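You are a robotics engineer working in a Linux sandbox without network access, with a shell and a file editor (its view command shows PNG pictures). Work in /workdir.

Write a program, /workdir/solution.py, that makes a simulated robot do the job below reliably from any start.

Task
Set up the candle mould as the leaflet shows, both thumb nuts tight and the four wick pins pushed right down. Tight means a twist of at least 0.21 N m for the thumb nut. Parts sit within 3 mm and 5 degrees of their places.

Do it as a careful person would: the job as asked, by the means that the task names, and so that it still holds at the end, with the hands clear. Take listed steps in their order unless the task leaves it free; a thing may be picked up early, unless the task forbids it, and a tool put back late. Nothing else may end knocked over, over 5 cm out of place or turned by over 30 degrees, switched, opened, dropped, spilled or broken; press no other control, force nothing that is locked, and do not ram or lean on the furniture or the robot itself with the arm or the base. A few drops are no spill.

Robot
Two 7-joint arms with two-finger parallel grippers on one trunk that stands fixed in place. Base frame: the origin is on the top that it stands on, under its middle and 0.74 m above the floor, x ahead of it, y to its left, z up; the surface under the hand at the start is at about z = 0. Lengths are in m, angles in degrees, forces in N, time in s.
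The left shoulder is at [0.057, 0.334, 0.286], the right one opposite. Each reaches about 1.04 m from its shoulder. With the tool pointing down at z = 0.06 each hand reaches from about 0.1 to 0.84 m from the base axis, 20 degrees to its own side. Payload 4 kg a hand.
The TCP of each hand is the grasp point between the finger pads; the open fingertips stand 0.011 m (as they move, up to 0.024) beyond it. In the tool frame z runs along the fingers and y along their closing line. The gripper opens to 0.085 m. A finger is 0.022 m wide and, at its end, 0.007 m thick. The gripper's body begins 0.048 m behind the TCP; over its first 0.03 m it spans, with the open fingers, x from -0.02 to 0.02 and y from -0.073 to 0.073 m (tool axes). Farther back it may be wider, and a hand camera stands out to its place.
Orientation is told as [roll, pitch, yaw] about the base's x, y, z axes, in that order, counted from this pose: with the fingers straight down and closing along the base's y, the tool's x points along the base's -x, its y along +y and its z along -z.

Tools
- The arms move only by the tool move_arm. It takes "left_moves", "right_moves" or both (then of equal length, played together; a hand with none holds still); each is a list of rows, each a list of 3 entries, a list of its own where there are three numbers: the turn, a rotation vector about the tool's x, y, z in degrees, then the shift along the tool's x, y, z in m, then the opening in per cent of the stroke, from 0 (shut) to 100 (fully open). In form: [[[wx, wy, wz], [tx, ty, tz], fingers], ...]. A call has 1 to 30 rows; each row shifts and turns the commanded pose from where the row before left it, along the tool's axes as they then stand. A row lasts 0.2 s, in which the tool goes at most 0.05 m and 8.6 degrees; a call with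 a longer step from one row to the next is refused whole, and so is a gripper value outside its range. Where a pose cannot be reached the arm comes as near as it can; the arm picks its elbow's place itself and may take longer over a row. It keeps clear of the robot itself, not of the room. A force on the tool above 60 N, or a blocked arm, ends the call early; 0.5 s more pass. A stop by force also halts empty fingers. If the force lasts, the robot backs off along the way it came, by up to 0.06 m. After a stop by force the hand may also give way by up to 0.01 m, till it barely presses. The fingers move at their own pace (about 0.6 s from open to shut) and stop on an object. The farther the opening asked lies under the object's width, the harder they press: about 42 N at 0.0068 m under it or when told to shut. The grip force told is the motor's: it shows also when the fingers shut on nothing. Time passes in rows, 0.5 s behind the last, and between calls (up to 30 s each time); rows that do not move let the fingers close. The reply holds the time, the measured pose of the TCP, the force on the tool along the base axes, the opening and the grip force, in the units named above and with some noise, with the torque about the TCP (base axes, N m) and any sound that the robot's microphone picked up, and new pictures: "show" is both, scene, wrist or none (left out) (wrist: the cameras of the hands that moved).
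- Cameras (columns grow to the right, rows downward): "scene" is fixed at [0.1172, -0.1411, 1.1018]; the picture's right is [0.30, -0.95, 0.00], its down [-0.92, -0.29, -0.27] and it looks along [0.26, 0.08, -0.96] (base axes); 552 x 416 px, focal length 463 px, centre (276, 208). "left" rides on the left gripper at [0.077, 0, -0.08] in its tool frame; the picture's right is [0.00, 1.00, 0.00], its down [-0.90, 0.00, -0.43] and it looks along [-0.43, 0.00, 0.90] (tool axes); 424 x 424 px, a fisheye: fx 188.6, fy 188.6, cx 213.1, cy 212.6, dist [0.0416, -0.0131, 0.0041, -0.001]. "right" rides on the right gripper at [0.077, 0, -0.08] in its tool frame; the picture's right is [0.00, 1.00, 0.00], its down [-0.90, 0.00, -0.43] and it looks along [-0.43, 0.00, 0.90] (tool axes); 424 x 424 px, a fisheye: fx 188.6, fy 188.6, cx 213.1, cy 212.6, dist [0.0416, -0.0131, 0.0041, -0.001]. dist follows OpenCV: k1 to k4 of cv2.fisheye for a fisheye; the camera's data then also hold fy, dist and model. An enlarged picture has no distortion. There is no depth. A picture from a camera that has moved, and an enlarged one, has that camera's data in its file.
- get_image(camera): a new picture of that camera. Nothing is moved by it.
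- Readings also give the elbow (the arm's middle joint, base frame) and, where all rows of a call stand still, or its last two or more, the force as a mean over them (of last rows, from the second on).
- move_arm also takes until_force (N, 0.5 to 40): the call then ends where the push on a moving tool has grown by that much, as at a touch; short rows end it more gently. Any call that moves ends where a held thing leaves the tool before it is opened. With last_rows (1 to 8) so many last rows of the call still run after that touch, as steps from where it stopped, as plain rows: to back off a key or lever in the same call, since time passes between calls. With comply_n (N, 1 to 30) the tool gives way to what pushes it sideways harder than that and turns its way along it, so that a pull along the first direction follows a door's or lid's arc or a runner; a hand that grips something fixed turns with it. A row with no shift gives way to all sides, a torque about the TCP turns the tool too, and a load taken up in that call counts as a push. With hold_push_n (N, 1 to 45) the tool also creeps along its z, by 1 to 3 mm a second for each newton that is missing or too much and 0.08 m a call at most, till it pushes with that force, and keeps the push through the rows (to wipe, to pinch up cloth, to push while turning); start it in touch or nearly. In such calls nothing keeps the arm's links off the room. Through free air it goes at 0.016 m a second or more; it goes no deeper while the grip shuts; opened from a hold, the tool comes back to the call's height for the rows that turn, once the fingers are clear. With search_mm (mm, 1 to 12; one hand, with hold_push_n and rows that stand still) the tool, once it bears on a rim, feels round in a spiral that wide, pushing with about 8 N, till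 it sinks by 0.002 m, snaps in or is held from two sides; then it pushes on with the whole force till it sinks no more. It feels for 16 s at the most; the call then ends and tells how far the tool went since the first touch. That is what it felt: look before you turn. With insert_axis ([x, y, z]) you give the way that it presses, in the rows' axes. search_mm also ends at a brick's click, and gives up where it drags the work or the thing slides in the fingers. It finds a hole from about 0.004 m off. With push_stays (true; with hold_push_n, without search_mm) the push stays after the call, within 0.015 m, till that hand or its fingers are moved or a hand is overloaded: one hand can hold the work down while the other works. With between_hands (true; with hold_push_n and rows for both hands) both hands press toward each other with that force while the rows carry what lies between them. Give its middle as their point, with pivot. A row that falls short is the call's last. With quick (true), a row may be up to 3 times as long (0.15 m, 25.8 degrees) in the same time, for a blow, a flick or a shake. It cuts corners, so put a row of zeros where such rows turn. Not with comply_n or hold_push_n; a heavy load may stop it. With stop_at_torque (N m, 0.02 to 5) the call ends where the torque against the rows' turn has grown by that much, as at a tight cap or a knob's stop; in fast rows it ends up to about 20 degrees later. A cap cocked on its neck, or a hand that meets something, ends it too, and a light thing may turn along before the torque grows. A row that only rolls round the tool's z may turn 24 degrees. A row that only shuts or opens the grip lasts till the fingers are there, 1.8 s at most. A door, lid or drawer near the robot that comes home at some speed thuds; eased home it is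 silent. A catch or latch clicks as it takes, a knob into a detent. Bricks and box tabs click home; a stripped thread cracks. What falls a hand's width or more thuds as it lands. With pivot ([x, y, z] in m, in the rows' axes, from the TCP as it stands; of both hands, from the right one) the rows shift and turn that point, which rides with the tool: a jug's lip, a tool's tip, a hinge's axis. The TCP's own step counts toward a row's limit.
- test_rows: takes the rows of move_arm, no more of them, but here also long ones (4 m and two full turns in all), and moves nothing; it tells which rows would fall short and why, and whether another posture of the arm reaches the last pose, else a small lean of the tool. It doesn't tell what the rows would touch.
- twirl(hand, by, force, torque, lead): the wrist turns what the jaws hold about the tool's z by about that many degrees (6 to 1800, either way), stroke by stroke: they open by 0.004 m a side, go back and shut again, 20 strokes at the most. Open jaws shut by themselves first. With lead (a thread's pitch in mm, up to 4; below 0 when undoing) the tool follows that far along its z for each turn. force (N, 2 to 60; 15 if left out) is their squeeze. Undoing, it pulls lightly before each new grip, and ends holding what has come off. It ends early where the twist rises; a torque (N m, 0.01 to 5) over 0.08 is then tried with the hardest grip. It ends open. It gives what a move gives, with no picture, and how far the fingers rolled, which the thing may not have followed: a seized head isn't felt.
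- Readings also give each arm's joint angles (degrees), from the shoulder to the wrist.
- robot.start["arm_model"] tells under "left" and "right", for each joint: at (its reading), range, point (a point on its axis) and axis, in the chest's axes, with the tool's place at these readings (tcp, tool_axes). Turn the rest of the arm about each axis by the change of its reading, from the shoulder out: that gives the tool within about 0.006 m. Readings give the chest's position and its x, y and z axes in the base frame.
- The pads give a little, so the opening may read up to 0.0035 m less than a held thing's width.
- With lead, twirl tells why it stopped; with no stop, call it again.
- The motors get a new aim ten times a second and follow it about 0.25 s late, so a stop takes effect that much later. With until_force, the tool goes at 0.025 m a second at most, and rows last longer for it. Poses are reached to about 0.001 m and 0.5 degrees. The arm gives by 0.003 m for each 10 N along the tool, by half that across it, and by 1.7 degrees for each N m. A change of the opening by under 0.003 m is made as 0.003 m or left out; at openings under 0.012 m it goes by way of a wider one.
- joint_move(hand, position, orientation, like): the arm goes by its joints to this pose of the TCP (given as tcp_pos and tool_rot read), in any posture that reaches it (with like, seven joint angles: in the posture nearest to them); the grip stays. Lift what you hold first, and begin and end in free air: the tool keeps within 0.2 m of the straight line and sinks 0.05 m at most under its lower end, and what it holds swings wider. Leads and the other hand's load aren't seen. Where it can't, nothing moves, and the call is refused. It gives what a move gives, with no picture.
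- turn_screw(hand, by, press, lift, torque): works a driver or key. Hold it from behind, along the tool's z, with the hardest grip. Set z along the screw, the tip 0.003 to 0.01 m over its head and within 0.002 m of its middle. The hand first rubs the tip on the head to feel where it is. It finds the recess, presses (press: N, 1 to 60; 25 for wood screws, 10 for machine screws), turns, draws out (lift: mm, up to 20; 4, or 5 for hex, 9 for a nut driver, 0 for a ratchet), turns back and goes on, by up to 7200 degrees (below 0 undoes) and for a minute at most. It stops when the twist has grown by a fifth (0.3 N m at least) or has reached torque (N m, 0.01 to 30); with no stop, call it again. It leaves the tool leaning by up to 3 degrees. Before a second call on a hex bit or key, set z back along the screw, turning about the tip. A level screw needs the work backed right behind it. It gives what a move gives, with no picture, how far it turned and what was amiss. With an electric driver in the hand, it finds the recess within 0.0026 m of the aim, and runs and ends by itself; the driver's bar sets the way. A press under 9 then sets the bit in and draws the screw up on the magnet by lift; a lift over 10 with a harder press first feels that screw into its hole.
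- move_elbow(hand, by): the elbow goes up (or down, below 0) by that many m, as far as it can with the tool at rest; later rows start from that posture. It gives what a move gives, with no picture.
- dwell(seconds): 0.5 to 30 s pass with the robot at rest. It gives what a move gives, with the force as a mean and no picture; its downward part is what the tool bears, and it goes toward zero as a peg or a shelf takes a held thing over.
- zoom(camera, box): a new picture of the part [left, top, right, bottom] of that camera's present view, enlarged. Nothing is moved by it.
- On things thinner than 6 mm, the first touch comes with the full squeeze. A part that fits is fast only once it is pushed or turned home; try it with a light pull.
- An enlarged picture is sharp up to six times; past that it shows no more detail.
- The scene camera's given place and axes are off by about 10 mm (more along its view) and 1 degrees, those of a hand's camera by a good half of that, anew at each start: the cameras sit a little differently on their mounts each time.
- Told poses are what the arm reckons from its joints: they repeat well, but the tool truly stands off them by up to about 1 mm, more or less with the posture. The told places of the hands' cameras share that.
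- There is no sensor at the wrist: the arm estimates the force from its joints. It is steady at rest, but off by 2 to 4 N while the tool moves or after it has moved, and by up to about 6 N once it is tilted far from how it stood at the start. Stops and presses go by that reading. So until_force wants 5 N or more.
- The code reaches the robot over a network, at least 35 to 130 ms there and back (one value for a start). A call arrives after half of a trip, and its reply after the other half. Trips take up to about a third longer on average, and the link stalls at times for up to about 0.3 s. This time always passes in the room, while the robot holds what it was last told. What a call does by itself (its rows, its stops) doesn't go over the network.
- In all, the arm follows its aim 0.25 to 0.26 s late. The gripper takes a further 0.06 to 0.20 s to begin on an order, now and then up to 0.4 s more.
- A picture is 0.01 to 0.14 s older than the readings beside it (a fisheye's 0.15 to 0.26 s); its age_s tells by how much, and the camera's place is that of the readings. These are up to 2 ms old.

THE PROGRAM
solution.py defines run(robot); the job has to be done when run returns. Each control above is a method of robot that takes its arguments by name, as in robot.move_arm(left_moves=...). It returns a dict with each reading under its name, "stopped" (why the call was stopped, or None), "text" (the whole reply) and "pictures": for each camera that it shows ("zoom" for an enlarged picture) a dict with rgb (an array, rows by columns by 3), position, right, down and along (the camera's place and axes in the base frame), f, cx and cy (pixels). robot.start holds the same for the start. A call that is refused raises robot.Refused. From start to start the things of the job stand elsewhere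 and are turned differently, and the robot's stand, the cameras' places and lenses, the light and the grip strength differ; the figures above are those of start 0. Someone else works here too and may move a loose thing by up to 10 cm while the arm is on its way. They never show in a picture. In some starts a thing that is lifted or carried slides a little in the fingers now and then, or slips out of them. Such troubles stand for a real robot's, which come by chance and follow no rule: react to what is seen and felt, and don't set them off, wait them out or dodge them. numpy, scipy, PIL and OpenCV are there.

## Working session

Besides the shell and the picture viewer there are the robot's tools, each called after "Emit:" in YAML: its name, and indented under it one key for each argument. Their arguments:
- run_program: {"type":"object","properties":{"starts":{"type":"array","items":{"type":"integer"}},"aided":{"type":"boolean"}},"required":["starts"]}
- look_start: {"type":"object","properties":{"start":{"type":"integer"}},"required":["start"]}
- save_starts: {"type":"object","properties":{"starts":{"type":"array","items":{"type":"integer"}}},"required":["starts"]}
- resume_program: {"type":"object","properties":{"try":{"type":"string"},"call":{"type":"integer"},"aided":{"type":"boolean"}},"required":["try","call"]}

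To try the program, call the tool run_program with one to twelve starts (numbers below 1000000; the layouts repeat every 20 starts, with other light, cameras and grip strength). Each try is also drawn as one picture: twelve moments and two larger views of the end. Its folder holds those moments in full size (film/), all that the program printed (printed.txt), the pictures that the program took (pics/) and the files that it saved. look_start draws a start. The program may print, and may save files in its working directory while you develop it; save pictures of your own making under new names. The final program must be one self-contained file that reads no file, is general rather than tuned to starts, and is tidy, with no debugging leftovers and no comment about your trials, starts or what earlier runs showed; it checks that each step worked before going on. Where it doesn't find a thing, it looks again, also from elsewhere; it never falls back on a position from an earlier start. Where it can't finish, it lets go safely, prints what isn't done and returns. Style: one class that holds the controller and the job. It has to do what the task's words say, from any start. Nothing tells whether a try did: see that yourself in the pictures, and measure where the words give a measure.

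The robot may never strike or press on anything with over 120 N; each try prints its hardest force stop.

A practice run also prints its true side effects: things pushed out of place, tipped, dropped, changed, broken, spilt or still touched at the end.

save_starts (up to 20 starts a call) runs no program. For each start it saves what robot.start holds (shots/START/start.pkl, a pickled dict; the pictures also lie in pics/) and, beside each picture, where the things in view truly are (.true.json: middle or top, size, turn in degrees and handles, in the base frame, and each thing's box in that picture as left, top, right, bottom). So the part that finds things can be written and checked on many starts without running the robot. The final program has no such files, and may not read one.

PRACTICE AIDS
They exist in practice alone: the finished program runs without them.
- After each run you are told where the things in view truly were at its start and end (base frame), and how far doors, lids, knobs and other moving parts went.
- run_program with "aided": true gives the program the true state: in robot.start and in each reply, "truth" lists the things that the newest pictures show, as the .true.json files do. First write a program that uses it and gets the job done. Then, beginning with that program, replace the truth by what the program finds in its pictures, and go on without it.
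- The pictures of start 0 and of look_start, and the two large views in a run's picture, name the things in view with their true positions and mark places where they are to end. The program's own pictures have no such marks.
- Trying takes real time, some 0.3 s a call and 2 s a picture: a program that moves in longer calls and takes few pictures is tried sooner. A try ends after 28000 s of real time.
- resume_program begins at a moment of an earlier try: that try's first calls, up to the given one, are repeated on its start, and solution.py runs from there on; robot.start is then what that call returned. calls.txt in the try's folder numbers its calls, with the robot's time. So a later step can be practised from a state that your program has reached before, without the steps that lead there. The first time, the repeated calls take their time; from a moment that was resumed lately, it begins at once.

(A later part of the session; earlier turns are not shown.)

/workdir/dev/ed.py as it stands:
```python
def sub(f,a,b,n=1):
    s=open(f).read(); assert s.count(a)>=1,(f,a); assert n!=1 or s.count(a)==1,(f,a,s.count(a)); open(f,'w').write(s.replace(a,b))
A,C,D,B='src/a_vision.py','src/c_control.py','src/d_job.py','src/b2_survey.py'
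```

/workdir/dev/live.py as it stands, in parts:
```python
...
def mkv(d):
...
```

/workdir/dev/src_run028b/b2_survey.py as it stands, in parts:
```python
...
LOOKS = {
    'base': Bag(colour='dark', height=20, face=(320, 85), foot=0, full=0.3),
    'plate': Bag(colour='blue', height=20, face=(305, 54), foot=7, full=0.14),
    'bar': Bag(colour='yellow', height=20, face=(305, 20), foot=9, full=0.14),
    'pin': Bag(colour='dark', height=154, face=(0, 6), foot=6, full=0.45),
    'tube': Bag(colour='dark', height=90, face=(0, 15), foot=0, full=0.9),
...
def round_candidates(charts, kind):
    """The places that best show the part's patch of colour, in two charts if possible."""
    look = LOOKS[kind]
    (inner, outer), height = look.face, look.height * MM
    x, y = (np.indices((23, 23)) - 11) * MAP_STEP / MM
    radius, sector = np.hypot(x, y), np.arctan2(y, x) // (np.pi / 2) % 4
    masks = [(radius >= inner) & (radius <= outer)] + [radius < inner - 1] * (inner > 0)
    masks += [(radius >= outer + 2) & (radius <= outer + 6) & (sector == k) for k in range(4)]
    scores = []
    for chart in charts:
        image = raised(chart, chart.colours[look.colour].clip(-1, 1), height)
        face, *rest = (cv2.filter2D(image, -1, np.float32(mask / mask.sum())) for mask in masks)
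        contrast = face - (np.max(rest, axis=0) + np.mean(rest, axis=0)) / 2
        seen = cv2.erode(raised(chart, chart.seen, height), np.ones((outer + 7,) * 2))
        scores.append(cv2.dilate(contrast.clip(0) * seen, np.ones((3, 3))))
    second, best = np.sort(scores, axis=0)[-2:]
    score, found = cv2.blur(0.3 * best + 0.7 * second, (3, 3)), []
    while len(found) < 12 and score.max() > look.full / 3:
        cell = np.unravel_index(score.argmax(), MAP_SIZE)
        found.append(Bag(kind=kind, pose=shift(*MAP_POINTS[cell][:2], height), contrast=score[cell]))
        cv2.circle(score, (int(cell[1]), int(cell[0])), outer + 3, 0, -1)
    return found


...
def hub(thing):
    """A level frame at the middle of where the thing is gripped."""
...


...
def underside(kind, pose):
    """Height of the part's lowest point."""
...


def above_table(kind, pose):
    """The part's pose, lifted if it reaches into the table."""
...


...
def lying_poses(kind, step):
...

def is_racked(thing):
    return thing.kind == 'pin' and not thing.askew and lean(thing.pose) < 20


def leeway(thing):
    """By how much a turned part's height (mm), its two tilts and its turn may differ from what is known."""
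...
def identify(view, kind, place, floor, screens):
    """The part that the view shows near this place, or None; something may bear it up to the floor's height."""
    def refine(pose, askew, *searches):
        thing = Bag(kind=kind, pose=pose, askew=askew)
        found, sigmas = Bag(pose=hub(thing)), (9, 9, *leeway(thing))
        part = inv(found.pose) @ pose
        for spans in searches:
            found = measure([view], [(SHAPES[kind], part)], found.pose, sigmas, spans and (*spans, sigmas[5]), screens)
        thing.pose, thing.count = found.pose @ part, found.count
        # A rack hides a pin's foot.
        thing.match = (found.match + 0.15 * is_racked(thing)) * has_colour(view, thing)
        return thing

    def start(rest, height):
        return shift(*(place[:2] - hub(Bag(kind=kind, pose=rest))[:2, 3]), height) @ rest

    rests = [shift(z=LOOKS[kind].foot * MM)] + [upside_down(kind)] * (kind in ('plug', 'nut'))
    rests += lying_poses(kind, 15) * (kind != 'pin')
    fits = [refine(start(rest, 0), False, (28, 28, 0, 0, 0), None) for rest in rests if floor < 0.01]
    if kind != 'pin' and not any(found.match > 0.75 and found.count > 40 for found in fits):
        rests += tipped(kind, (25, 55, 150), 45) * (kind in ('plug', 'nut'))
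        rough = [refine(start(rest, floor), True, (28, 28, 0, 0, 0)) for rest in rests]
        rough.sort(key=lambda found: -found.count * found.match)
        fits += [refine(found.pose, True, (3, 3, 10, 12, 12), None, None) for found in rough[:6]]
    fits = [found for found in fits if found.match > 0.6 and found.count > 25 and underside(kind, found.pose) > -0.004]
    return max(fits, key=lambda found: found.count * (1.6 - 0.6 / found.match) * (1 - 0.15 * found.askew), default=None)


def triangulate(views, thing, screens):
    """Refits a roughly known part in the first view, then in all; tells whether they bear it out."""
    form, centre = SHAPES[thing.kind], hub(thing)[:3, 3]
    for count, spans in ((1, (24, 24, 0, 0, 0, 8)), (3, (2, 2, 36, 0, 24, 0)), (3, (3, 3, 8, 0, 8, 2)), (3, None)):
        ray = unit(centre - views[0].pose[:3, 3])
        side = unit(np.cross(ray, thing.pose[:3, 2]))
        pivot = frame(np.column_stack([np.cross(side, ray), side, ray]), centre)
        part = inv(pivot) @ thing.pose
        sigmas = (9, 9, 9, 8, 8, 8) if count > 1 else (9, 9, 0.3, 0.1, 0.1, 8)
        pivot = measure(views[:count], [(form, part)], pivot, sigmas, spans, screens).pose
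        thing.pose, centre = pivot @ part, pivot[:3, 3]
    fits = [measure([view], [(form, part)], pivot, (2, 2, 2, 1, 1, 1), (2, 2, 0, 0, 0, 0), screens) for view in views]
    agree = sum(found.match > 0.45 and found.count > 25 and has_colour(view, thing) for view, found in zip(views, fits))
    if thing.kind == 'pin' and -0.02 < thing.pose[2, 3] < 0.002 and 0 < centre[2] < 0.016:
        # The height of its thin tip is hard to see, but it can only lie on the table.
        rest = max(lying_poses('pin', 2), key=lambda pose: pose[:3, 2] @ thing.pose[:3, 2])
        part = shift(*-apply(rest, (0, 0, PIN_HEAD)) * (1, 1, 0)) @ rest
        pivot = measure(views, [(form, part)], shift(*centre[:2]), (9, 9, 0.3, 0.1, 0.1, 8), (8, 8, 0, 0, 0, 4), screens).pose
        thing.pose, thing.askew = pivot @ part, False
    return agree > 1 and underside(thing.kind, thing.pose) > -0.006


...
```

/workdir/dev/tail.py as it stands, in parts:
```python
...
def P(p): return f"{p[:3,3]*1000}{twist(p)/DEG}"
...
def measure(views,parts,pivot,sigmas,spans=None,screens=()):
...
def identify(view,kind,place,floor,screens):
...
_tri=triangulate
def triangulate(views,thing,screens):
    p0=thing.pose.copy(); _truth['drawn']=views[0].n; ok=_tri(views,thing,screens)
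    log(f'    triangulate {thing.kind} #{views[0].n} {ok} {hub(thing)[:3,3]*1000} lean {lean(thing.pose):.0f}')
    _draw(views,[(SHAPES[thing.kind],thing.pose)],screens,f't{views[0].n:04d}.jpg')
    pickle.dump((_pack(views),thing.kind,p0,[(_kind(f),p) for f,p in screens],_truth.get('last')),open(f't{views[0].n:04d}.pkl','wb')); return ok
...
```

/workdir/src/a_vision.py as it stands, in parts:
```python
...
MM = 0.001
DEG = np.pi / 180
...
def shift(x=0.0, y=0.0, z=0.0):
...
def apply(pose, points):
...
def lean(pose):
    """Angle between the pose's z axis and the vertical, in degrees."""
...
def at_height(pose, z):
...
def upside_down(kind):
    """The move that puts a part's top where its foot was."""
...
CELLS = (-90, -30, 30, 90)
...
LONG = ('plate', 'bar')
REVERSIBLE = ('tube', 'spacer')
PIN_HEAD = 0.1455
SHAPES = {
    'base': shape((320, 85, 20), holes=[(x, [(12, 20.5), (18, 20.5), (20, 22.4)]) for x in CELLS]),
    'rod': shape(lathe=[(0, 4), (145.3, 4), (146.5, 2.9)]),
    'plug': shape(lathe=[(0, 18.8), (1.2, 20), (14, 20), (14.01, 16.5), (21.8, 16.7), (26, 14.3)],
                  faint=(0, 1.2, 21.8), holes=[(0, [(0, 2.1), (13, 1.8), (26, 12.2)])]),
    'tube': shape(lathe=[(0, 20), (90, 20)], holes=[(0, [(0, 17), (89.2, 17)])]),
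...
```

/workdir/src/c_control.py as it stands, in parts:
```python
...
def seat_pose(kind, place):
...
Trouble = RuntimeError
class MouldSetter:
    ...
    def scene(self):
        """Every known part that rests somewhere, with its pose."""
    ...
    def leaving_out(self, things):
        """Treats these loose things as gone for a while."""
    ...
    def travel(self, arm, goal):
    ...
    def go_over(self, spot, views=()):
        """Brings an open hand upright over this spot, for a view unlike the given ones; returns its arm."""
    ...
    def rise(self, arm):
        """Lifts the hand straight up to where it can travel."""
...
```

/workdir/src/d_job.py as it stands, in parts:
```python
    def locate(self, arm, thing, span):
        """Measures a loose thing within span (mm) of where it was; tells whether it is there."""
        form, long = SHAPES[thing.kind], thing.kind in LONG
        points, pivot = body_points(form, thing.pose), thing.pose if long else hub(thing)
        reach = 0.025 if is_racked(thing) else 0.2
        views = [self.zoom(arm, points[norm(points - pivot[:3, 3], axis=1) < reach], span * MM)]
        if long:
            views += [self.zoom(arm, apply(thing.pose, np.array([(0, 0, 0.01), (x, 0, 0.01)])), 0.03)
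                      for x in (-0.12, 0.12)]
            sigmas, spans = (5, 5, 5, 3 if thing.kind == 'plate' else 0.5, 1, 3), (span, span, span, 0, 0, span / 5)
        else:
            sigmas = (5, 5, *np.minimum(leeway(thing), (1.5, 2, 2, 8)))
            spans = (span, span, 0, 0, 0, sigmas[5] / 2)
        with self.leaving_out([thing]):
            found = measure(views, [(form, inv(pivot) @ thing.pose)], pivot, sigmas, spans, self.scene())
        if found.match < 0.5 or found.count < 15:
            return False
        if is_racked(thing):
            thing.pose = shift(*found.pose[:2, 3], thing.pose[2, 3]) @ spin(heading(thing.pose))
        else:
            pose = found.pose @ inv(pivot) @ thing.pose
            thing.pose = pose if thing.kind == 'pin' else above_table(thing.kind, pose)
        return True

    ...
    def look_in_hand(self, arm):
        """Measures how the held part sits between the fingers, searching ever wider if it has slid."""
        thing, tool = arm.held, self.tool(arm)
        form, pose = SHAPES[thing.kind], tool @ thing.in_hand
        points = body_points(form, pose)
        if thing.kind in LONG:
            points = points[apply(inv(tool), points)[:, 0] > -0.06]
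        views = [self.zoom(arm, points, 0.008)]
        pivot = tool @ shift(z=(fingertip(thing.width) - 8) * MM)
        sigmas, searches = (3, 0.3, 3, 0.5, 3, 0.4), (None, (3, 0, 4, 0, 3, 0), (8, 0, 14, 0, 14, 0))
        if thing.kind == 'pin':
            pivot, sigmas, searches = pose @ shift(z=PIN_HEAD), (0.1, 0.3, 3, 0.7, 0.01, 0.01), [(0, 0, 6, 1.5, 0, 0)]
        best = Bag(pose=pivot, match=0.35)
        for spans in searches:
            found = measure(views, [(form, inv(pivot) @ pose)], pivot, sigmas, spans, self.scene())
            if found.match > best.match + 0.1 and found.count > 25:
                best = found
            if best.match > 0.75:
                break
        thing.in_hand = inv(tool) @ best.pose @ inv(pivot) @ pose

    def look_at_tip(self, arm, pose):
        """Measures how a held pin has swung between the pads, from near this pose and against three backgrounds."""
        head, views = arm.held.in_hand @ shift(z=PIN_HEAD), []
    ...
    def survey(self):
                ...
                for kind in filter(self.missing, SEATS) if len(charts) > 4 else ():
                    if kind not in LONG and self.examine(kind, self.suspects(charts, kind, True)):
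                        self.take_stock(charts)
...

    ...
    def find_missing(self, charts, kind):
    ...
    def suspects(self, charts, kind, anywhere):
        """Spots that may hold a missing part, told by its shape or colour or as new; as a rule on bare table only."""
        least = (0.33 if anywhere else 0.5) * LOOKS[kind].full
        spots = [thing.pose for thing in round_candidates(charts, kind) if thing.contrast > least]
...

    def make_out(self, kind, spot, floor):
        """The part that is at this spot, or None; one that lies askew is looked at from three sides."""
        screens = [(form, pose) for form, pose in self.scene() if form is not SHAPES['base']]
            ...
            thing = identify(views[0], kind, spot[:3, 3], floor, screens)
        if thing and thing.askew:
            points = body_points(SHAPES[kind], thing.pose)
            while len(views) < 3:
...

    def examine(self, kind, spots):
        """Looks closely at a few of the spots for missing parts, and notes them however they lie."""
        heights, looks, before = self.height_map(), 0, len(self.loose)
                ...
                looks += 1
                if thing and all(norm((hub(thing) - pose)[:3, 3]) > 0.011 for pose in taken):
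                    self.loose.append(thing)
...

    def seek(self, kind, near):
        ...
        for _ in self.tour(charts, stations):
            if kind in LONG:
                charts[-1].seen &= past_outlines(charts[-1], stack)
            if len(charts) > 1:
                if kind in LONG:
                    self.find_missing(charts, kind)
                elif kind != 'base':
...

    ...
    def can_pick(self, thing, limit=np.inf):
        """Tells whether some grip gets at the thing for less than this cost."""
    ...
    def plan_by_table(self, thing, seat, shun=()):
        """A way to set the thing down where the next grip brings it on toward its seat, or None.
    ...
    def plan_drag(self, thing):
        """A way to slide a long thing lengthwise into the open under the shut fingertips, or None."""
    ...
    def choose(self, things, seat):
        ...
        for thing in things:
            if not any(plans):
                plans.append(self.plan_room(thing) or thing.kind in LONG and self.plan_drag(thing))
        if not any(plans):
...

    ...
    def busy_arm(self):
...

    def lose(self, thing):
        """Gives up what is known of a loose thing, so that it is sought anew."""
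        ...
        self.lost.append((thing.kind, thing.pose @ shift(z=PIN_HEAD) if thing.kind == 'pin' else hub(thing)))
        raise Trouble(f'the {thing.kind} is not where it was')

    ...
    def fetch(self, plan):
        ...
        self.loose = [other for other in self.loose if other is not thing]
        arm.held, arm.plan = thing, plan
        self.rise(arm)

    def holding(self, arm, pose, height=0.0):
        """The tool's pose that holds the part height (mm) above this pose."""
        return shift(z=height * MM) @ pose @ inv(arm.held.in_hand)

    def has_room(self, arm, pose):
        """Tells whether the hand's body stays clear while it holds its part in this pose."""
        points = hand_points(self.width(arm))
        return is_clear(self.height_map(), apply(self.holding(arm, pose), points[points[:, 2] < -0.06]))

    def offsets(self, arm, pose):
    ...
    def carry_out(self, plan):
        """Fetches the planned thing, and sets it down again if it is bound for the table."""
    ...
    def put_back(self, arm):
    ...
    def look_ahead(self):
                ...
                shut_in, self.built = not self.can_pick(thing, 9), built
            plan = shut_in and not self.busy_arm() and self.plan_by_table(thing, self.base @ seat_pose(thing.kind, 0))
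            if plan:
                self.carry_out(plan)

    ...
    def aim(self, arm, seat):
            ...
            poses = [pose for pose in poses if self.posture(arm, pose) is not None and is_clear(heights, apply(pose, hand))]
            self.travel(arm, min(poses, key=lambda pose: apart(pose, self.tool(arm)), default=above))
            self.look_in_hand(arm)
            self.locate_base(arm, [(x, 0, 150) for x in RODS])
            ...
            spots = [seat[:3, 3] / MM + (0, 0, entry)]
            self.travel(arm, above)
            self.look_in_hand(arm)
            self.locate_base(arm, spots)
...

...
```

```bash
cd /workdir && grep -hE "^    identify .*lean" runs/02*_start*/log.txt | sed -E 's/#[0-9]+ at \[[^]]*\]//; s/cpu [0-9]+//' | awk '{print}' | grep -v "lean 0 askew False" | sort -k2,2 | cut -c1-120; grep -h "^    triangulate" runs/02*_start*/log.txt | cut -c1-100 | sort -k2,2
```

```text
    identify nut  floor 0  [ 258.2 -237.1    5.6] lean 179 askew True m0.72 n95
    identify nut  floor 0  [ 285.4 -338.     7.9] lean 180 askew False m0.78 n98
    identify nut  floor 0  [ 290.  -129.9   10.7] lean 23 askew True m0.94 n74
    identify nut  floor 0  [ 303.9 -251.6    7.8] lean 180 askew False m0.75 n92
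    identify nut  floor 0  [211.6 162.4   7.9] lean 180 askew False m0.77 n90
    identify nut  floor 0  [215.6  41.9  11.9] lean 65 askew True m0.66 n80
    identify pin  floor 0  [ 443.9 -294.3  151.5] lean 3 askew False m0.84 n80
    identify pin  floor 0  [ 618.7 -274.2  151.5] lean 1 askew False m0.94 n71
    identify pin  floor 0  [ 645.7 -302.1  151.5] lean 1 askew False m0.83 n66
    identify plug  floor 0  [182.1 242.7  20. ] lean 90 askew False m0.77 n94
    identify plug  floor 0  [202.4 176.9  12.7] lean 180 askew False m0.96 n102
    identify plug  floor 0  [283.  362.7  12.7] lean 180 askew False m0.97 n104
    identify plug  floor 0  [405.5 366.1  12.7] lean 180 askew False m0.97 n102
    identify plug  floor 0  [424.3 153.4  17.8] lean 103 askew True m0.97 n115
    identify plug  floor 0  [574.7 258.4  11.2] lean 180 askew True m0.93 n108
    identify plug  floor 20  [ 372.8 -158.3   24.1] lean 0 askew True m0.76 n231
    identify plug  floor 20  [358.2  21.1  22.8] lean 0 askew True m0.79 n217
    identify plug  floor 20  [383.3   6.9  31.5] lean 0 askew True m0.92 n269
    identify plug  floor 20  [394.9  57.9  23.9] lean 0 askew True m0.88 n298
    identify spacer  floor 0  [  48.9 -238.4   10. ] lean 90 askew False m0.92 n54
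    identify spacer  floor 0  [ 270.9 -320.9   10. ] lean 90 askew False m0.97 n69
    identify spacer  floor 0  [ 304.8 -252.9   10. ] lean 90 askew False m0.84 n67
    identify spacer  floor 0  [390.7 521.5  10. ] lean 90 askew False m0.80 n83
    identify tube  floor 0  [  47.3 -125.1   19.3] lean 90 askew True m0.89 n179
    identify tube  floor 0  [  73.2 -127.7   20. ] lean 90 askew False m0.73 n180
    identify tube  floor 0  [ 463.2 -291.1   19.9] lean 90 askew False m0.71 n97
    identify tube  floor 0  [161.3 410.8  44.7] lean 0 askew True m0.91 n127
    identify tube  floor 0  [229.5 272.   44.8] lean 0 askew True m0.77 n110
    identify tube  floor 0  [229.5 272.2  44.9] lean 1 askew True m0.79 n96
    identify tube  floor 0  [250. 273.  20.] lean 90 askew False m0.96 n163
    identify tube  floor 0  [251.5 257.5  20. ] lean 90 askew False m0.71 n109
    identify tube  floor 0  [254.9 376.4  19.7] lean 90 askew False m0.93 n215
    identify tube  floor 0  [255.2 375.5  20. ] lean 90 askew False m0.80 n153
    identify tube  floor 0  [255.3 375.8  19.9] lean 90 askew False m0.93 n143
    identify tube  floor 0  [256.8 332.3  20. ] lean 90 askew False m0.85 n131
    identify tube  floor 0  [283.   31.7  20.2] lean 90 askew False m0.78 n133
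    identify tube  floor 0  [284.2  31.7  20.1] lean 90 askew False m0.72 n111
    identify tube  floor 0  [334. 381.  20.] lean 90 askew False m0.77 n143
    identify tube  floor 0  [467.8 234.8  20. ] lean 90 askew False m0.80 n121
    identify tube  floor 0  [473.2 -61.8  20.3] lean 90 askew False m0.91 n153
    identify tube  floor 0  [475.4  88.6  19.9] lean 90 askew False m0.85 n140
    identify tube  floor 0  [552.5 202.7  19.8] lean 90 askew False m0.83 n152
    identify tube  floor 0  [558.2 -34.1  24.4] lean 90 askew True m0.85 n108
    triangulate nut #637 True [ 257.6 -236.9    4. ] lean 179
    triangulate nut #648 True [216.   41.8  14.7] lean 66
    triangulate nut #681 True [ 289.8 -129.9   10.3] lean 21
    triangulate pin #1000 False [-12.3 635.6 147.1] lean 58
    triangulate pin #1000 False [-158.5 -132.3  139.3] lean 91
    triangulate pin #1013 False [ -29.8 -263.   133.5] lean 46
    triangulate pin #1013 False [ 472.5 -102.9   13.1] lean 80
    triangulate pin #1016 False [234.6 -15.3  22.3] lean 51
    triangulate pin #1025 False [ 15.7 202.1 139.3] lean 57
    triangulate pin #1025 False [-311.1  713.4   99.2] lean 117
    triangulate pin #1029 False [435.  -25.4   0.1] lean 91
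    triangulate pin #1035 False [ 652.6 -540.1    0.3] lean 93
    triangulate pin #1038 False [ 211.7 -120.9    9.1] lean 90
    triangulate pin #1038 False [-71.4 536.4 167. ] lean 71
    triangulate pin #1043 False [ 195.9 -477.2  159.5] lean 40
    triangulate pin #1045 False [ 443.1 -102.5  115.3] lean 11
    triangulate pin #1052 False [-287.7  723.1   73.6] lean 40
    triangulate pin #1054 False [365.8 -22.8 160.5] lean 94
    triangulate pin #1057 False [ -80.  -180.3  162.2] lean 58
    triangulate pin #1065 False [-37.7 623.2  71. ] lean 62
    triangulate pin #1071 False [-112.1 -138.   189.3] lean 29
    triangulate pin #1074 False [ -2.1 666.5 163. ] lean 69
    triangulate pin #1074 False [445.7 -16.   43. ] lean 50
    triangulate pin #1080 False [225.    5.2 -14.1] lean 36
    triangulate pin #1089 False [-29.8 859.7  95.6] lean 131
    triangulate pin #1090 False [447.3 -24.7   6.7] lean 85
    triangulate pin #1100 False [ -15.7 -283.3  190.3] lean 87
    triangulate pin #1101 False [ 47.2 776.  134.3] lean 69
    triangulate pin #1103 False [ 137.9 -461.6  110.1] lean 72
    triangulate pin #1106 False [435.9 -72.4  33.6] lean 65
    triangulate pin #1113 False [ 458.4 -151.7  157.6] lean 140
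    triangulate pin #1114 False [351.8  53.8  94.8] lean 170
    triangulate pin #1115 False [ 221.5 -496.1  164. ] lean 81
    triangulate pin #1124 False [-58.1 563.3  86.7] lean 91
    triangulate pin #1125 False [ 551.1 -375.3  144. ] lean 21
    triangulate pin #1129 False [ 895.8 -295.5   26.8] lean 70
    triangulate pin #1130 False [308.1  -7.8  -9.5] lean 162
    triangulate pin #1132 False [466.4 -80.6 -22.5] lean 85
    triangulate pin #1138 False [-19.1 564.7 154.7] lean 37
    triangulate pin #1146 False [ 546.7 -487.8  141.8] lean 112
    triangulate pin #1147 False [  -7.1 -115.5   91. ] lean 70
    triangulate pin #1147 False [ 558.5 -359.9    5.9] lean 92
    triangulate pin #1148 False [ 474.4 -141.1  -18.1] lean 110
    triangulate pin #1150 False [-70.1 547.4 174.3] lean 46
    triangulate pin #1159 False [ 643.2 -562.9   83.1] lean 26
    triangulate pin #1160 False [ -84.3 -265.   154.5] lean 51
    triangulate pin #1161 False [-45.  209.1 114. ] lean 90
    triangulate pin #1164 False [ 422.  -165.7   31.8] lean 88
    triangulate pin #1173 False [-41.4 295.3  98.4] lean 70
    triangulate pin #1174 False [  12.9 -203.7  219.9] lean 17
    triangulate pin #1174 False [ -62.8 -203.9  223.3] lean 17
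    triangulate pin #1187 False [ -47.8 -243.3  165.4] lean 47
    triangulate pin #1189 False [340.5  -1.7  45.2] lean 163
    triangulate pin #1193 False [ 442.  -341.1  -44.1] lean 76
    triangulate pin #1197 False [-131.1  404.5    8. ] lean 108
    triangulate pin #1205 False [-11.4 142.7 113. ] lean 104
    triangulate pin #1208 False [ 536.  -513.4    1.1] lean 90
    triangulate pin #1211 False [ 535.7 -495.1    4.3] lean 90
    triangulate pin #1223 False [ 628.8 -466.2  153.7] lean 33
    triangulate pin #1231 False [ 492.4 -186.1   -0.5] lean 95
    triangulate pin #1237 False [ 553.  -548.5   -1.3] lean 90
    triangulate pin #1248 False [ -3.9 262.1 148.7] lean 107
    triangulate pin #1251 False [ 48.9 504.1 126.5] lean 94
    triangulate pin #1257 False [418.9  32.   25.8] lean 83
    triangulate pin #1262 False [-116.6  423.    73.6] lean 120
    triangulate pin #1264 False [ -37.9 -137.4   94.5] lean 48
    triangulate pin #1266 False [ 500.6 -533.7  107.3] lean 20
    triangulate pin #1270 False [ 18.  262.3 157.5] lean 27
    triangulate pin #1273 False [ 520.4 -214.7   66.1] lean 96
    triangulate pin #1276 False [ -38.6 -243.5   66.4] lean 44
    triangulate pin #1279 False [ 534.7 -468.9   12.1] lean 92
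    triangulate pin #1281 False [188.8 446.3   4.3] lean 85
    triangulate pin #1286 False [ -39.5 -304.3  157.3] lean 61
    triangulate pin #1286 False [ 480.5 -193.9    5.4] lean 102
    triangulate pin #1289 False [228.8 275.5  -4.7] lean 93
    triangulate pin #1290 False [ 498.8 -496.2  182.2] lean 23
    triangulate pin #1298 False [ -25.1 -108.2  149.6] lean 43
    triangulate pin #1301 False [   6.9 -130.9  145.5] lean 27
    triangulate pin #1302 False [ 579.6 -439.8  106.7] lean 93
    triangulate pin #1311 False [ 483.4 -161.1    1.3] lean 91
    triangulate pin #1314 False [ 591.3 -608.    77.1] lean 39
    triangulate pin #1314 False [ 699.9 -466.3   30.7] lean 71
    triangulate pin #1314 True [449.8 303.4   5. ] lean 87
    triangulate pin #1326 False [-45.6 567.1  38.3] lean 47
    triangulate pin #1326 False [440.2 250.7   1.4] lean 87
    triangulate pin #1329 False [-67.7  82.4 124.1] lean 53
    triangulate pin #1336 False [-111.8 -187.1  137.1] lean 110
    triangulate pin #1336 False [428.2 -57.2  -7.9] lean 85
    triangulate pin #1338 False [423.8 198.4 -12.4] lean 104
    triangulate pin #1342 False [  -9.4 -160.4  172.6] lean 41
    triangulate pin #1349 False [ -28.2 -237.2  159.2] lean 72
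    triangulate pin #1352 False [461.7  10.1  18.3] lean 58
    triangulate pin #1358 False [ 500.  -396.2  174.3] lean 34
    triangulate pin #1360 False [ -45.7 -477.    46.9] lean 43
    triangulate pin #1363 False [-167.7 -119.4  143.8] lean 91
    triangulate pin #1367 False [-26.9 238.5 106.7] lean 35
    triangulate pin #1369 False [ 550.1 -751.6   60.4] lean 51
    triangulate pin #1370 False [ 512.7 -420.2   35.2] lean 128
    triangulate pin #1372 False [  46.6 -474.   199.1] lean 50
    triangulate pin #1379 False [-38.  184.4  69.9] lean 37
    triangulate pin #1381 False [   1.7 -191.   170.6] lean 19
    triangulate pin #1387 False [485.7 -11.   10.6] lean 59
    triangulate pin #1391 False [ -6.3 178.4 201.7] lean 62
    triangulate pin #1401 False [ -79.4 -239.2  179.8] lean 14
    triangulate pin #1413 False [-19.4 111.  151.2] lean 74
    triangulate pin #1415 False [126.2 461.5 227.2] lean 51
    triangulate pin #1416 False [-135.8 -161.5  116.8] lean 99
    triangulate pin #1422 False [-79.7 110.2  38.3] lean 107
    triangulate pin #1426 False [-19.9 163.7 177.4] lean 61
    triangulate pin #1427 False [ 62.2 521.9 121.3] lean 119
    triangulate pin #1430 False [-182.7 -107.6  126. ] lean 99
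    triangulate pin #1434 False [  4.4  80.7 122.7] lean 33
    triangulate pin #1439 False [-62.5 599.   63.8] lean 71
    triangulate pin #1440 False [238.2 -10.5 -21.2] lean 51
    triangulate pin #1450 False [ -9.7 215.4 118.7] lean 112
    triangulate pin #1454 False [-129.4 -221.2  114.7] lean 85
    triangulate pin #1460 False [ 435.1 -313.5  -29. ] lean 78
    triangulate pin #1462 False [-11.5 169.6 132.5] lean 66
    triangulate pin #1463 False [-39.9 581.9  82.3] lean 127
    triangulate pin #1468 False [ -51.9 -274.6  102.5] lean 68
    triangulate pin #1476 False [-10.5 212.9 125.4] lean 89
    triangulate pin #1477 False [-40.  553.   68.9] lean 58
    triangulate pin #1478 False [ -76.8 -172.9  162.7] lean 60
    triangulate pin #1482 False [ -17.6 -273.1  140.5] lean 62
    triangulate pin #1485 False [ -8.6 607.  134.9] lean 70
    triangulate pin #1490 False [-98.8 506.2 203.1] lean 26
    triangulate pin #1494 False [-128.7 -158.6   86.4] lean 115
    triangulate pin #1501 False [ 564.2 -487.5   -8.8] lean 145
    triangulate pin #1504 False [-15.9 159.5 121.4] lean 57
    triangulate pin #1506 False [-129.5 -183.7   92.9] lean 110
    triangulate pin #1513 False [ 591.9 -465.1   93.7] lean 27
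    triangulate pin #1517 False [ 718.5 -102.3   47.9] lean 81
    triangulate pin #1518 False [  5.2 142.3 132.6] lean 69
    triangulate pin #1519 False [  -9.3 -212.2  177.7] lean 20
    triangulate pin #1522 False [  -8.4 -251.6  152.1] lean 70
    triangulate pin #1530 False [ -2.8 198.3 148.7] lean 79
    triangulate pin #1532 False [ -24.3 -268.9  186.6] lean 37
    triangulate pin #1534 False [  11.3 -239.4  177.2] lean 64
    triangulate pin #1537 False [ -43.3 -209.6   68.6] lean 132
    triangulate pin #1538 False [399.1  58.3 185.8] lean 31
    triangulate pin #1545 False [ 495.2 -147.4  155.6] lean 70
    triangulate pin #1549 False [   4.3 -206.5  152.6] lean 56
    triangulate pin #1557 False [ -14.3 -251.7  105.1] lean 36
    triangulate pin #1558 False [ 136.2 -457.8  165.9] lean 41
    triangulate pin #1567 False [ 649.6 -477.   134.4] lean 28
    triangulate pin #1570 False [  97.7 -416.7  173.5] lean 54
    triangulate pin #1574 False [ -29.  -106.5   92.6] lean 43
    triangulate pin #1574 False [ 333.4 -123.2    3.6] lean 86
    triangulate pin #1579 False [ 598.7 -415.3  129.9] lean 13
    triangulate pin #1583 False [ 200.2 -516.5  145.3] lean 87
    triangulate pin #1591 False [ -30.8 -198.7  201.6] lean 11
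    triangulate pin #1594 False [ -0.3 244.  133.6] lean 23
    triangulate pin #1606 False [ 149.7 -474.3  103.4] lean 28
    triangulate pin #1608 False [472.  349.8 174.2] lean 45
    triangulate pin #1610 False [-324.2  722.2   18.9] lean 80
    triangulate pin #1617 False [325.1 -12.6 135.6] lean 106
    triangulate pin #1620 False [ 202.4 -536.9  161. ] lean 77
    triangulate pin #1621 False [104.3 607.  191.5] lean 92
    triangulate pin #1633 False [ 230.5 -123.5   -3.1] lean 91
    triangulate pin #1634 False [ 102.8 -434.   151.9] lean 49
    triangulate pin #1634 False [-65.  526.2 187.4] lean 23
    triangulate pin #1647 False [  6.2 569.9 169.1] lean 89
    triangulate pin #1658 False [ 305.  -617.9  156.5] lean 45
    triangulate pin #1659 False [ -1.3 515.2 159.3] lean 90
    triangulate pin #1664 False [ -3.4 256.6 147.5] lean 78
    triangulate pin #1670 False [ 431.  -799.7   -0.4] lean 90
    triangulate pin #1676 False [-26.7 211.4 148.1] lean 137
    triangulate pin #1681 False [-368.9  755.3   14.1] lean 126
    triangulate pin #1682 False [ 352.1 -662.3  148.3] lean 79
    triangulate pin #1688 False [-41.  119.2 114.8] lean 37
    triangulate pin #1694 False [-83.4 597.1  42. ] lean 135
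    triangulate pin #1711 False [ 550.1 -100.4  195.4] lean 29
    triangulate pin #1722 False [407.  160.8 143.2] lean 76
    triangulate pin #1737 False [452.8 361.3 178.5] lean 81
    triangulate pin #1744 False [-234.5  890.3   53.6] lean 152
    triangulate pin #1757 False [-14.6 548.4 162. ] lean 16
    triangulate pin #1769 False [-41.1 508.1 108. ] lean 39
    triangulate pin #1771 False [-43.5 216.5 109.6] lean 91
    triangulate pin #1783 False [-41.3 269.6 127.4] lean 89
    triangulate pin #1800 False [ -30.2 -288.2  172.4] lean 21
    triangulate pin #181 True [569.6 506.7   1.5] lean 92
    triangulate pin #1848 False [-24.9 268.  148.7] lean 25
    triangulate pin #1883 False [234.8 -16.1  20.9] lean 55
    triangulate pin #1886 False [ -36.9 -130.5   64.9] lean 39
    triangulate pin #1901 False [266.5 411.4  10. ] lean 58
    triangulate pin #1902 False [ 577.5 -508.2   -8.7] lean 82
    triangulate pin #1913 False [261.7 290.4  -7.4] lean 90
    triangulate pin #1916 False [447.5 429.6 174.4] lean 105
    triangulate pin #209 False [509.3 401.8   4.5] lean 89
    triangulate pin #620 True [ 523.5 -102.9    9.2] lean 88
    triangulate pin #655 False [ -41.6 -193.6   46.2] lean 56
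    triangulate pin #660 False [ 444.4 -716.2   82.7] lean 58
    triangulate pin #672 False [ 464.2 -840.1    9.9] lean 122
    triangulate pin #678 False [ 417.3 -478.2  151.6] lean 110
    triangulate pin #684 False [ 501.  -877.2    7.9] lean 100
    triangulate pin #689 False [450.5 323.2  -1. ] lean 88
    triangulate pin #690 False [ 435.5 -346.9  194.3] lean 77
    triangulate pin #701 False [417.2 206.6 -21.3] lean 123
    triangulate pin #706 False [ 301.7 -661.6  132.2] lean 34
    triangulate pin #713 False [420.9 184.1  60.4] lean 26
    triangulate pin #718 False [ 302.5 -561.9  244.6] lean 21
    triangulate pin #719 False [404.9  88.6   5.9] lean 85
    triangulate pin #730 False [ 207.9 -549.    65. ] lean 48
    triangulate pin #735 True [402.2 -48.3  26.7] lean 90
    triangulate pin #740 False [ -52.2 -146.6   90.9] lean 42
    triangulate pin #743 False [-18.  202.7 152.7] lean 131
    triangulate pin #752 False [ 198.7 -533.1  160.4] lean 78
    triangulate pin #755 False [ -47.1 -119.5   95.3] lean 71
    triangulate pin #755 False [-27.3 288.2 171.4] lean 62
    triangulate pin #766 False [ 351.2 -622.2  190.3] lean 52
    triangulate pin #767 False [ 30.7 229.6 181.1] lean 70
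    triangulate pin #773 False [440.4 255.   16.1] lean 39
    triangulate pin #778 False [ 465.8 -834.5    0.3] lean 90
    triangulate pin #791 False [ -5.1 142.4 112.5] lean 97
    triangulate pin #801 False [434.  232.7  25.5] lean 64
    triangulate pin #808 False [ 232.4 -586.6   71.6] lean 40
    triangulate pin #808 True [402.9  88.9   6.5] lean 88
    triangulate pin #815 False [ -0.3 265.3 154.2] lean 37
    triangulate pin #820 False [ 490.4 -935.3  -11.1] lean 79
    triangulate pin #827 False [ -9.6 156.3 119.1] lean 99
    triangulate pin #829 False [-39.4 220.2 136. ] lean 76
    triangulate pin #832 False [ 267.1 -564.8  168.8] lean 95
    triangulate pin #841 False [ -5.2 242.2 145.3] lean 58
    triangulate pin #854 False [-102.9 -254.4  103. ] lean 87
    triangulate pin #858 False [-35.8 127.  231.5] lean 39
    triangulate pin #861 False [  3.6 236.  146.3] lean 93
    triangulate pin #868 False [ -47.  -288.4  112. ] lean 76
    triangulate pin #869 False [ 12.4 526.6 110.3] lean 63
    triangulate pin #873 False [ -0.7 163.2 120.9] lean 90
    triangulate pin #873 False [424.4 218.8  29.6] lean 50
    triangulate pin #881 False [-22.5 565.8 111.9] lean 130
    triangulate pin #882 False [ 809.9 -330.5  138. ] lean 22
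    triangulate pin #885 False [ -0.4 206.  178.6] lean 64
    triangulate pin #886 False [-10.9 121.1 164.3] lean 87
    triangulate pin #893 False [ 69.9 429.  183.8] lean 55
    triangulate pin #912 False [ 147.9 -453.8  185.2] lean 106
    triangulate pin #916 False [  6.  257.1 127.6] lean 20
    triangulate pin #917 False [-36.7 284.3 157. ] lean 105
    triangulate pin #918 False [-18.8 249.5 128. ] lean 68
    triangulate pin #925 False [ 247.4 -522.3  189.7] lean 84
    triangulate pin #928 False [ -0.3 135.  120.9] lean 66
    triangulate pin #929 False [317.9 276.9  80.7] lean 38
    triangulate pin #931 True [ 365.8 -140.6    7.7] lean 103
    triangulate pin #935 False [ -17.3 -188.7  149.3] lean 44
    triangulate pin #939 False [ 129.4 -464.   186.2] lean 100
    triangulate pin #940 False [-60.3 183.4 148.2] lean 72
    triangulate pin #949 False [-21.4 219.7 120.9] lean 124
    triangulate pin #950 False [  4.  573.8 169.9] lean 59
    triangulate pin #955 False [447.2 -25.    6.6] lean 83
    triangulate pin #965 False [ -38.6 -241.4   72.8] lean 48
    triangulate pin #971 False [453.3 -43.2   5.2] lean 87
    triangulate pin #972 False [-36.  655.5 150.4] lean 50
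    triangulate pin #978 False [ 338.1 -119.8   16. ] lean 75
    triangulate pin #979 False [-10.7 580.  128.1] lean 41
    triangulate pin #985 False [-42.9 580.  170.4] lean 80
    triangulate pin #987 False [ -21.9 -283.6  145.7] lean 60
    triangulate pin #987 False [436.7  20.9  24.9] lean 82
    triangulate pin #998 False [ -19.4 -194.1  184. ] lean 108
    triangulate plug #101 True [ 373.  -158.5   24.4] lean 0
    triangulate plug #103 True [358.1  20.4  25.1] lean 1
    triangulate plug #138 True [383.3   6.4  33.1] lean 0
    triangulate plug #203 True [424.4 153.   17.9] lean 102
    triangulate plug #246 True [394.5  57.6  22.8] lean 0
    triangulate plug #281 True [574.6 258.6  10.8] lean 179
    triangulate tube #106 False [560.7 -28.4  19.9] lean 90
    triangulate tube #106 True [230.1 271.5  45.5] lean 1
    triangulate tube #106 True [230.6 271.2  45.5] lean 0
    triangulate tube #371 True [161.6 410.9  44.8] lean 0
    triangulate tube #412 True [  47.1 -125.4   18.4] lean 90
```

```bash
cd /workdir && cat > /tmp/e2.py <<'E'
exec(open('dev/ed.py').read())
# --- survey thresholds
sub(B,"score.max() > look.full / 3:\n        cell","score.max() > look.full / 4:\n        cell")
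sub(D,"least = (0.33 if anywhere else 0.5)","least = (0.25 if anywhere else 0.5)")
# --- rests
sub(B,'''def is_racked(thing):''','''def resting_poses(kind, step):
    """The poses in which a turned part stays on the bare table."""
    return [np.eye(4)] * (kind != 'pin') + [upside_down(kind)] * (kind in ('plug', 'nut')) + lying_poses(kind, step)


def is_racked(thing):''')
sub(B,'''    rests = [shift(z=LOOKS[kind].foot * MM)] + [upside_down(kind)] * (kind in ('plug', 'nut'))
    rests += lying_poses(kind, 15) * (kind != 'pin')
''','''    rests = [shift(z=LOOKS[kind].foot * MM)] if kind == 'pin' else resting_poses(kind, 15)
''')
sub(B,'''    if thing.kind == 'pin' and -0.02 < thing.pose[2, 3] < 0.002 and 0 < centre[2] < 0.016:
        # The height of its thin tip is hard to see, but it can only lie on the table.
        rest = max(lying_poses('pin', 2), key=lambda pose: pose[:3, 2] @ thing.pose[:3, 2])
        part = shift(*-apply(rest, (0, 0, PIN_HEAD)) * (1, 1, 0)) @ rest
        pivot = measure(views, [(form, part)], shift(*centre[:2]), (9, 9, 0.3, 0.1, 0.1, 8), (8, 8, 0, 0, 0, 4), screens).pose
        thing.pose, thing.askew = pivot @ part, False
    return agree > 1 and underside(thing.kind, thing.pose) > -0.006
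''','''    settle(views, thing, screens)
    sunk, thing.pose = underside(thing.kind, thing.pose) < -0.006, above_table(thing.kind, thing.pose)
    return agree > 1 and not sunk
''')
sub(B,'''def triangulate(views''','''def settle(views, thing, screens):
    """Refits a part that is all but at rest on the table as being so, since heights are the least sure."""
    def likeness(rest):
        cosine = rest.pose[:3, 2] @ thing.pose[:3, 2]
        return abs(cosine) if thing.kind in REVERSIBLE else cosine

    rest = max((Bag(kind=thing.kind, pose=pose, askew=False) for pose in resting_poses(thing.kind, 2)), key=likeness)
    if likeness(rest) > np.cos(9 * DEG) and abs(hub(thing) - hub(rest))[2, 3] < 0.008:
        part, turning = inv(hub(rest)) @ rest.pose, leeway(rest)[3]
        found = measure(views, [(SHAPES[thing.kind], part)], at_height(hub(thing), hub(rest)[2, 3]),
                        (9, 9, *leeway(rest)), (8, 8, 0, 0, 0, turning / 2), screens)
        thing.pose, thing.askew = found.pose @ part, False


def triangulate(views''')
# --- make_out / examine
sub(D,'''        """The part that is at this spot, or None; one that lies askew is looked at from three sides."""''',
'''        """The part that is at this spot, or None; a doubtful one is looked at from three sides."""''')
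sub(D,'''        if thing and thing.askew:
            points''','''        # Any two straight edges may pass for a lying tube.
        if thing and (thing.askew or kind == 'tube' and lean(thing.pose) > 20):
            points''')
sub(D,'''    def examine(self, kind, spots):
        """Looks closely at a few of the spots for missing parts, and notes them however they lie."""''',
'''    def examine(self, kind, spots, steepest=180):
        """Looks closely at a few of the spots for missing parts, and notes those that lean no more than this."""''')
sub(D,'''                if thing and all(norm(''','''                if thing and lean(thing.pose) <= steepest and all(norm(''')
sub(D,'''self.examine(kind, self.suspects(charts, kind, True)):''','''self.examine(kind, self.suspects(charts, kind, True), 20):''')
# --- long parts: alias, close look
sub(D,'''        with self.leaving_out([thing]):
            found = measure(views, [(form, inv(pivot) @ thing.pose)], pivot, sigmas, spans, self.scene())
        if found.match < 0.5 or found.count < 15:
            return False''','''        # A long part looks much the same when it has been shifted by one hole.
        starts = [pivot] + [pivot @ shift(way * (CELLS[1] - CELLS[0]) * MM) for way in (-1, 1)] * long
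        with self.leaving_out([thing]):
            found, *others = [measure(views, [(form, inv(pivot) @ thing.pose)], start, sigmas, spans, self.scene())
                              for start in starts]
        if found.match < max([0.5] + [other.match for other in others]) or found.count < 15:
            return False''')
sub(D,'''                if kind in LONG:
                    self.find_missing(charts, kind)
                elif''','''                if kind in LONG:
                    self.find_missing(charts, kind)
                    for thing in [thing for thing in self.loose if thing.kind == kind]:
                        self.locate(self.go_over(thing.pose), thing, 12)
                elif''')
# --- look_in_hand tells
sub(D,'''        """Measures how the held part sits between the fingers, searching ever wider if it has slid."""''',
'''        """Measures how the held part sits between the fingers, searching ever wider; tells if it was made out."""''')
sub(D,'''        thing.in_hand = inv(tool) @ best.pose @ inv(pivot) @ pose

''','''        thing.in_hand = inv(tool) @ best.pose @ inv(pivot) @ pose
        return best.match > 0.5 or thing.kind == 'pin'

''')
sub(D,'''        arm.held, arm.plan = thing, plan
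        self.rise(arm)
''','''        arm.held, arm.plan = thing, plan
        self.rise(arm)
        if thing.kind in LONG:
            self.check_hold(arm)

    def check_hold(self, arm):
        """Puts the held part back, to be sought anew, if it doesn't sit in the hand anything like as planned."""
        thing = arm.held
        if not self.look_in_hand(arm):
            self.put_back(arm)
            self.lose(thing)
''')
sub(D,'''default=above))
            self.look_in_hand(arm)''','''default=above))
            self.check_hold(arm)''')
sub(D,'''            self.travel(arm, above)
            self.look_in_hand(arm)''','''            self.travel(arm, above)
            self.check_hold(arm)''')
# --- unreachable: look again
sub(D,'''        if not any(plans):
            raise Trouble(f'no {things[0].kind} can be reached')''','''        if not any(plans):
            self.lose(things[0], 'cannot be reached')''')
sub(D,'''    def lose(self, thing):''','''    def lose(self, thing, why='is not where it was'):''')
sub(D,'''raise Trouble(f'the {thing.kind} is not where it was')''','''raise Trouble(f'the {thing.kind} {why}')''')
sub(D,'''            plan = shut_in and not self.busy_arm() and self.plan_by_table(thing, self.base @ seat_pose(thing.kind, 0))
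            if plan:
                self.carry_out(plan)''','''            if shut_in and not self.busy_arm():
                plan = (self.plan_by_table(thing, self.base @ seat_pose(thing.kind, 0)) if self.can_pick(thing)
                        else thing.kind in LONG and self.plan_drag(thing))
                if plan:
                    self.carry_out(plan)''')
E
python /tmp/e2.py && cat > /tmp/t272.py <<'E'
exec(open('/workdir/dev/live.py').read())
def load(f):
    vs,parts,pivot,pose,screens=pickle.load(open(f,'rb')); return [mkv(v) for v in vs],[(SHAPES[k],p) for k,p in parts],pivot,[(SHAPES[k],p) for k,p in screens]
vs,parts,pivot,screens=load('/workdir/runs/028_start272/f0336.pkl')
for span in (5,14):
  for x in (0,-.06,.06):
    r=measure(vs,parts,pivot@shift(x),(5,5,5,3,1,3),(span,span,span,0,0,span/5),screens); print(span,x,P(inv(pivot)@r.pose),round(r.match,2),r.count)
# nut
d=pickle.load(open('/workdir/runs/028_start263/i0637.pkl','rb'))
b=identify(mkv(d[0][0]),'nut',d[2],d[5],[(SHAPES[k],p) for k,p in d[3]]); print(hub(b)[:3,3]*1000,lean(b.pose),b.askew,b.match,b.count)
d=pickle.load(open('/workdir/runs/028_start263/t0637.pkl','rb'))
t=Bag(kind='nut',pose=d[2],askew=True); print(triangulate([mkv(v) for v in d[0]],t,[(SHAPES[k],p) for k,p in d[3]]),P(t.pose),t.askew)
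for f in sorted(glob.glob('/workdir/runs/02[1-8]_start*/t*.pkl')):
    d=pickle.load(open(f,'rb'))
    if d[1]!='pin' or f[-9:-4] in('t0181','t0620','t0735','t0808','t0931','t1314'):
        t=Bag(kind=d[1],pose=d[2],askew=True); print(f[14:],d[1],triangulate([mkv(v) for v in d[0]],t,[(SHAPES[k],p) for k,p in d[3]]),hub(t)[:3,3]*1000,round(lean(t.pose)),t.askew)
E
python /tmp/t272.py; sed -n 80,135p dev/tail.py | cut -c1-260
```

```text
5 0 [-5.7 -3.6 -2. ][-0.   0.1 -0.5] 0.36 395
5 -0.06 [-65.7  -3.   -1.9][-0.1  0.1 -0.5] 0.42 409
5 0.06 [57.9 -4.1 -2.1][ 0.2  0.1 -0.5] 0.31 280
14 0 [-15.4  -3.3  -1.8][ 1.6  0.1 -0.5] 0.76 844
14 -0.06 [-75.4  -2.7  -1.7][ 1.6  0.1 -0.5] 0.95 904
14 0.06 [44.9 -3.9 -2. ][ 1.5  0.  -0.5] 0.57 561
[ 258.5 -237.8    7.9] 179.9964554765748 False 0.8238636363636364 145
True [ 257.  -237.5   16. ][  -0. -180.    0.] False
021_start142/t0246.pkl plug True [394.5  57.6  22.8] 0 True
021_start148/t0138.pkl plug True [383.3   6.4  33.1] 0 True
021_start148/t0203.pkl plug True [424.4 153.   19.8] 102 True
022_start156/t0106.pkl tube True [230.1 271.3  45.4] 0 False
023_start156/t0106.pkl tube True [230.5 271.1  45.4] 0 False
023_start156/t0181.pkl pin True [570.  506.8   7.2] 88 False
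026_start236/t0106.pkl tube False [560.6 -27.3  20. ] 90 False
026_start238/t0371.pkl tube True [161.6 410.9  45. ] 0 False
027_start252/t0101.pkl plug True [ 373.  -158.5   24.4] 0 True
027_start252/t0681.pkl nut True [ 289.8 -129.9   10.7] 21 True
027_start255/t0103.pkl plug True [358.1  20.4  25.1] 1 True
027_start257/t0412.pkl tube True [  46.7 -125.3   20. ] 90 False
028_start263/t0637.pkl nut True [ 257.  -237.5    8. ] 180 False
    pickle.dump((_pack(views),kind,place,[(_kind(f),p) for f,p in screens],_truth.get('last'),floor),open(f'i{views[0].n:04d}.pkl','wb'))
    return b
_tri=triangulate
def triangulate(views,thing,screens):
    p0=thing.pose.copy(); _truth['drawn']=views[0].n; ok=_tri(views,thing,screens)
    log(f'    triangulate {thing.kind} #{views[0].n} {ok} {hub(thing)[:3,3]*1000} lean {lean(thing.pose):.0f}')
    _draw(views,[(SHAPES[thing.kind],thing.pose)],screens,f't{views[0].n:04d}.jpg')
    pickle.dump((_pack(views),thing.kind,p0,[(_kind(f),p) for f,p in screens],_truth.get('last')),open(f't{views[0].n:04d}.pkl','wb')); return ok
_ps=pin_swing
def pin_swing(views,head):
    r=_ps(views,head); view=views[-1]; log(f'    pin_swing #{view.n} {r:.1f} singles',*[round(float(_ps([v],head)),1) for v in views]); pickle.dump((_pack(views),head),open(f'p{view.n:04d}.pkl','wb')); head=view.tool@head
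    im=view.rgb[:,:,::-1].copy(); cv2.circle(im,tuple(int(x) for x in project(view,apply(head@spin(0,r),(0,0,-PIN_HEAD)))),6,(0,0,255),1); cv2.imwrite(f'p{view.n:04d}.jpg',im)
    return r
def _wrap(name,show=None,quiet=False):
    f=getattr(MouldSetter,name)
    def g(self,*a,**k):
        t=time.process_time(); _quiet[0]+=quiet
        try: r=f(self,*a,**k)
        except Exception as e:
            log(f'!! {name}: {type(e).__name__} {e}' if type(e) is RuntimeError else traceback.format_exc()); raise
        finally: _quiet[0]-=quiet
        if show:
            try: log(f'  {name} {time.process_time()-t:.0f}s',show(self,r,*a))
            except Exception: log(traceback.format_exc())
        return r
    setattr(MouldSetter,name,g)
def _state(s):
    d={k:v for k,v in s.__dict__.items() if k not in('robot','now','arms','failed')}
    d.update(clutter=s.clutter.astype(np.float16),arms=[(a.mount,a.parked,a.opening,a.held) for a in s.arms],now={k:v for k,v in s.now.items() if k not in('pictures','truth')})
    pickle.dump(d,open(f'state{_count[0]:04d}.pkl','wb'))
def _plan(p): return f"{p.arm.name} DRAG {p.thing.kind} cost {p.cost} {P(p.pick.tool)} by {p.slide[:3,3]*1000}" if p and p.hold is None else p and f"{p.arm.name} cost {p.cost:.1f} pick {p.pick.cost:.1f} put {p.put.cost:.1f} w{p.hold.width} tilt {p.tilt} {p.thi
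def _things(s): return ' '.join(f"{t.kind[:3]}{hub(t)[:2,3]*1000}{getattr(t,'evidence',0):.2f}"+'*'*t.askew for t in s.loose)
_wrap('take_stock',lambda s,r,c:f"{len(c)} charts base {s.base is not None and P(s.base)} "+_things(s))
_wrap('first_look',lambda s,r:P(s.bench))
_wrap('calibrate',lambda s,r,a:f'{r} {P(a.mount)}')
_wrap('choose',lambda s,r,*a:_plan(r))
for _n in ('fetch','aim','press','tighten','take','go_over','set_down','survey','locate_base','persist','travel','withdraw'): _wrap(_n)
_wrap('seek',lambda s,r,k,near:f'{k} {near[:3,3]*1000} missing {k!="base" and s.missing(k)}')
_wrap('suspects',lambda s,r,c,k,a:f'{k} {a} '+' '.join(str(np.rint(p[:3,3]*1000).astype(int))+f'{lean(p):.0f}' for p in r[:10]))
_wrap('look_ahead',lambda s,r:'')
_wrap('twirl',lambda s,r,a,*b:f'{b} {r}')
_wrap('inspect',lambda s,r,a,k,seat:f'{k} {r is not None and P(inv(s.base@seat)@r)}')
_wrap('lower',lambda s,r,a,goal,d:a.held.kind+P(inv(goal)@s.tool(a)@a.held.in_hand))
_wrap('line_up',lambda s,r,a,goal,d:f'{a.held.kind} {s.offsets(a,goal).ravel()}')
_wrap('engage',lambda s,r,a,seat:f'{a.held.kind} nudge {P(inv(s.base@seat)@r)} at {s.offsets(a,r).ravel()}')
_wrap('find_base',lambda s,r,c:f'{r} {s.base is not None and P(s.base)}')
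_wrap('install',lambda s,r,k,x:(_state(s),f'=========== {k} {x} done at call {_count[0]}, t {s.now["time_s"]:.0f}, real {time.time()-_t0:.0f} cpu {time.process_time():.0f}')[1])
def _hush(f):
    def g(*a,**k):
        _quiet[0]+=1
        try: return f(*a,**k)
        finally: _quiet[0]-=1
    return g
confirm=_hush(confirm); find_furniture=_hush(find_furniture)
_sv=MouldSetter.survey
def _survey(s,*a):
```

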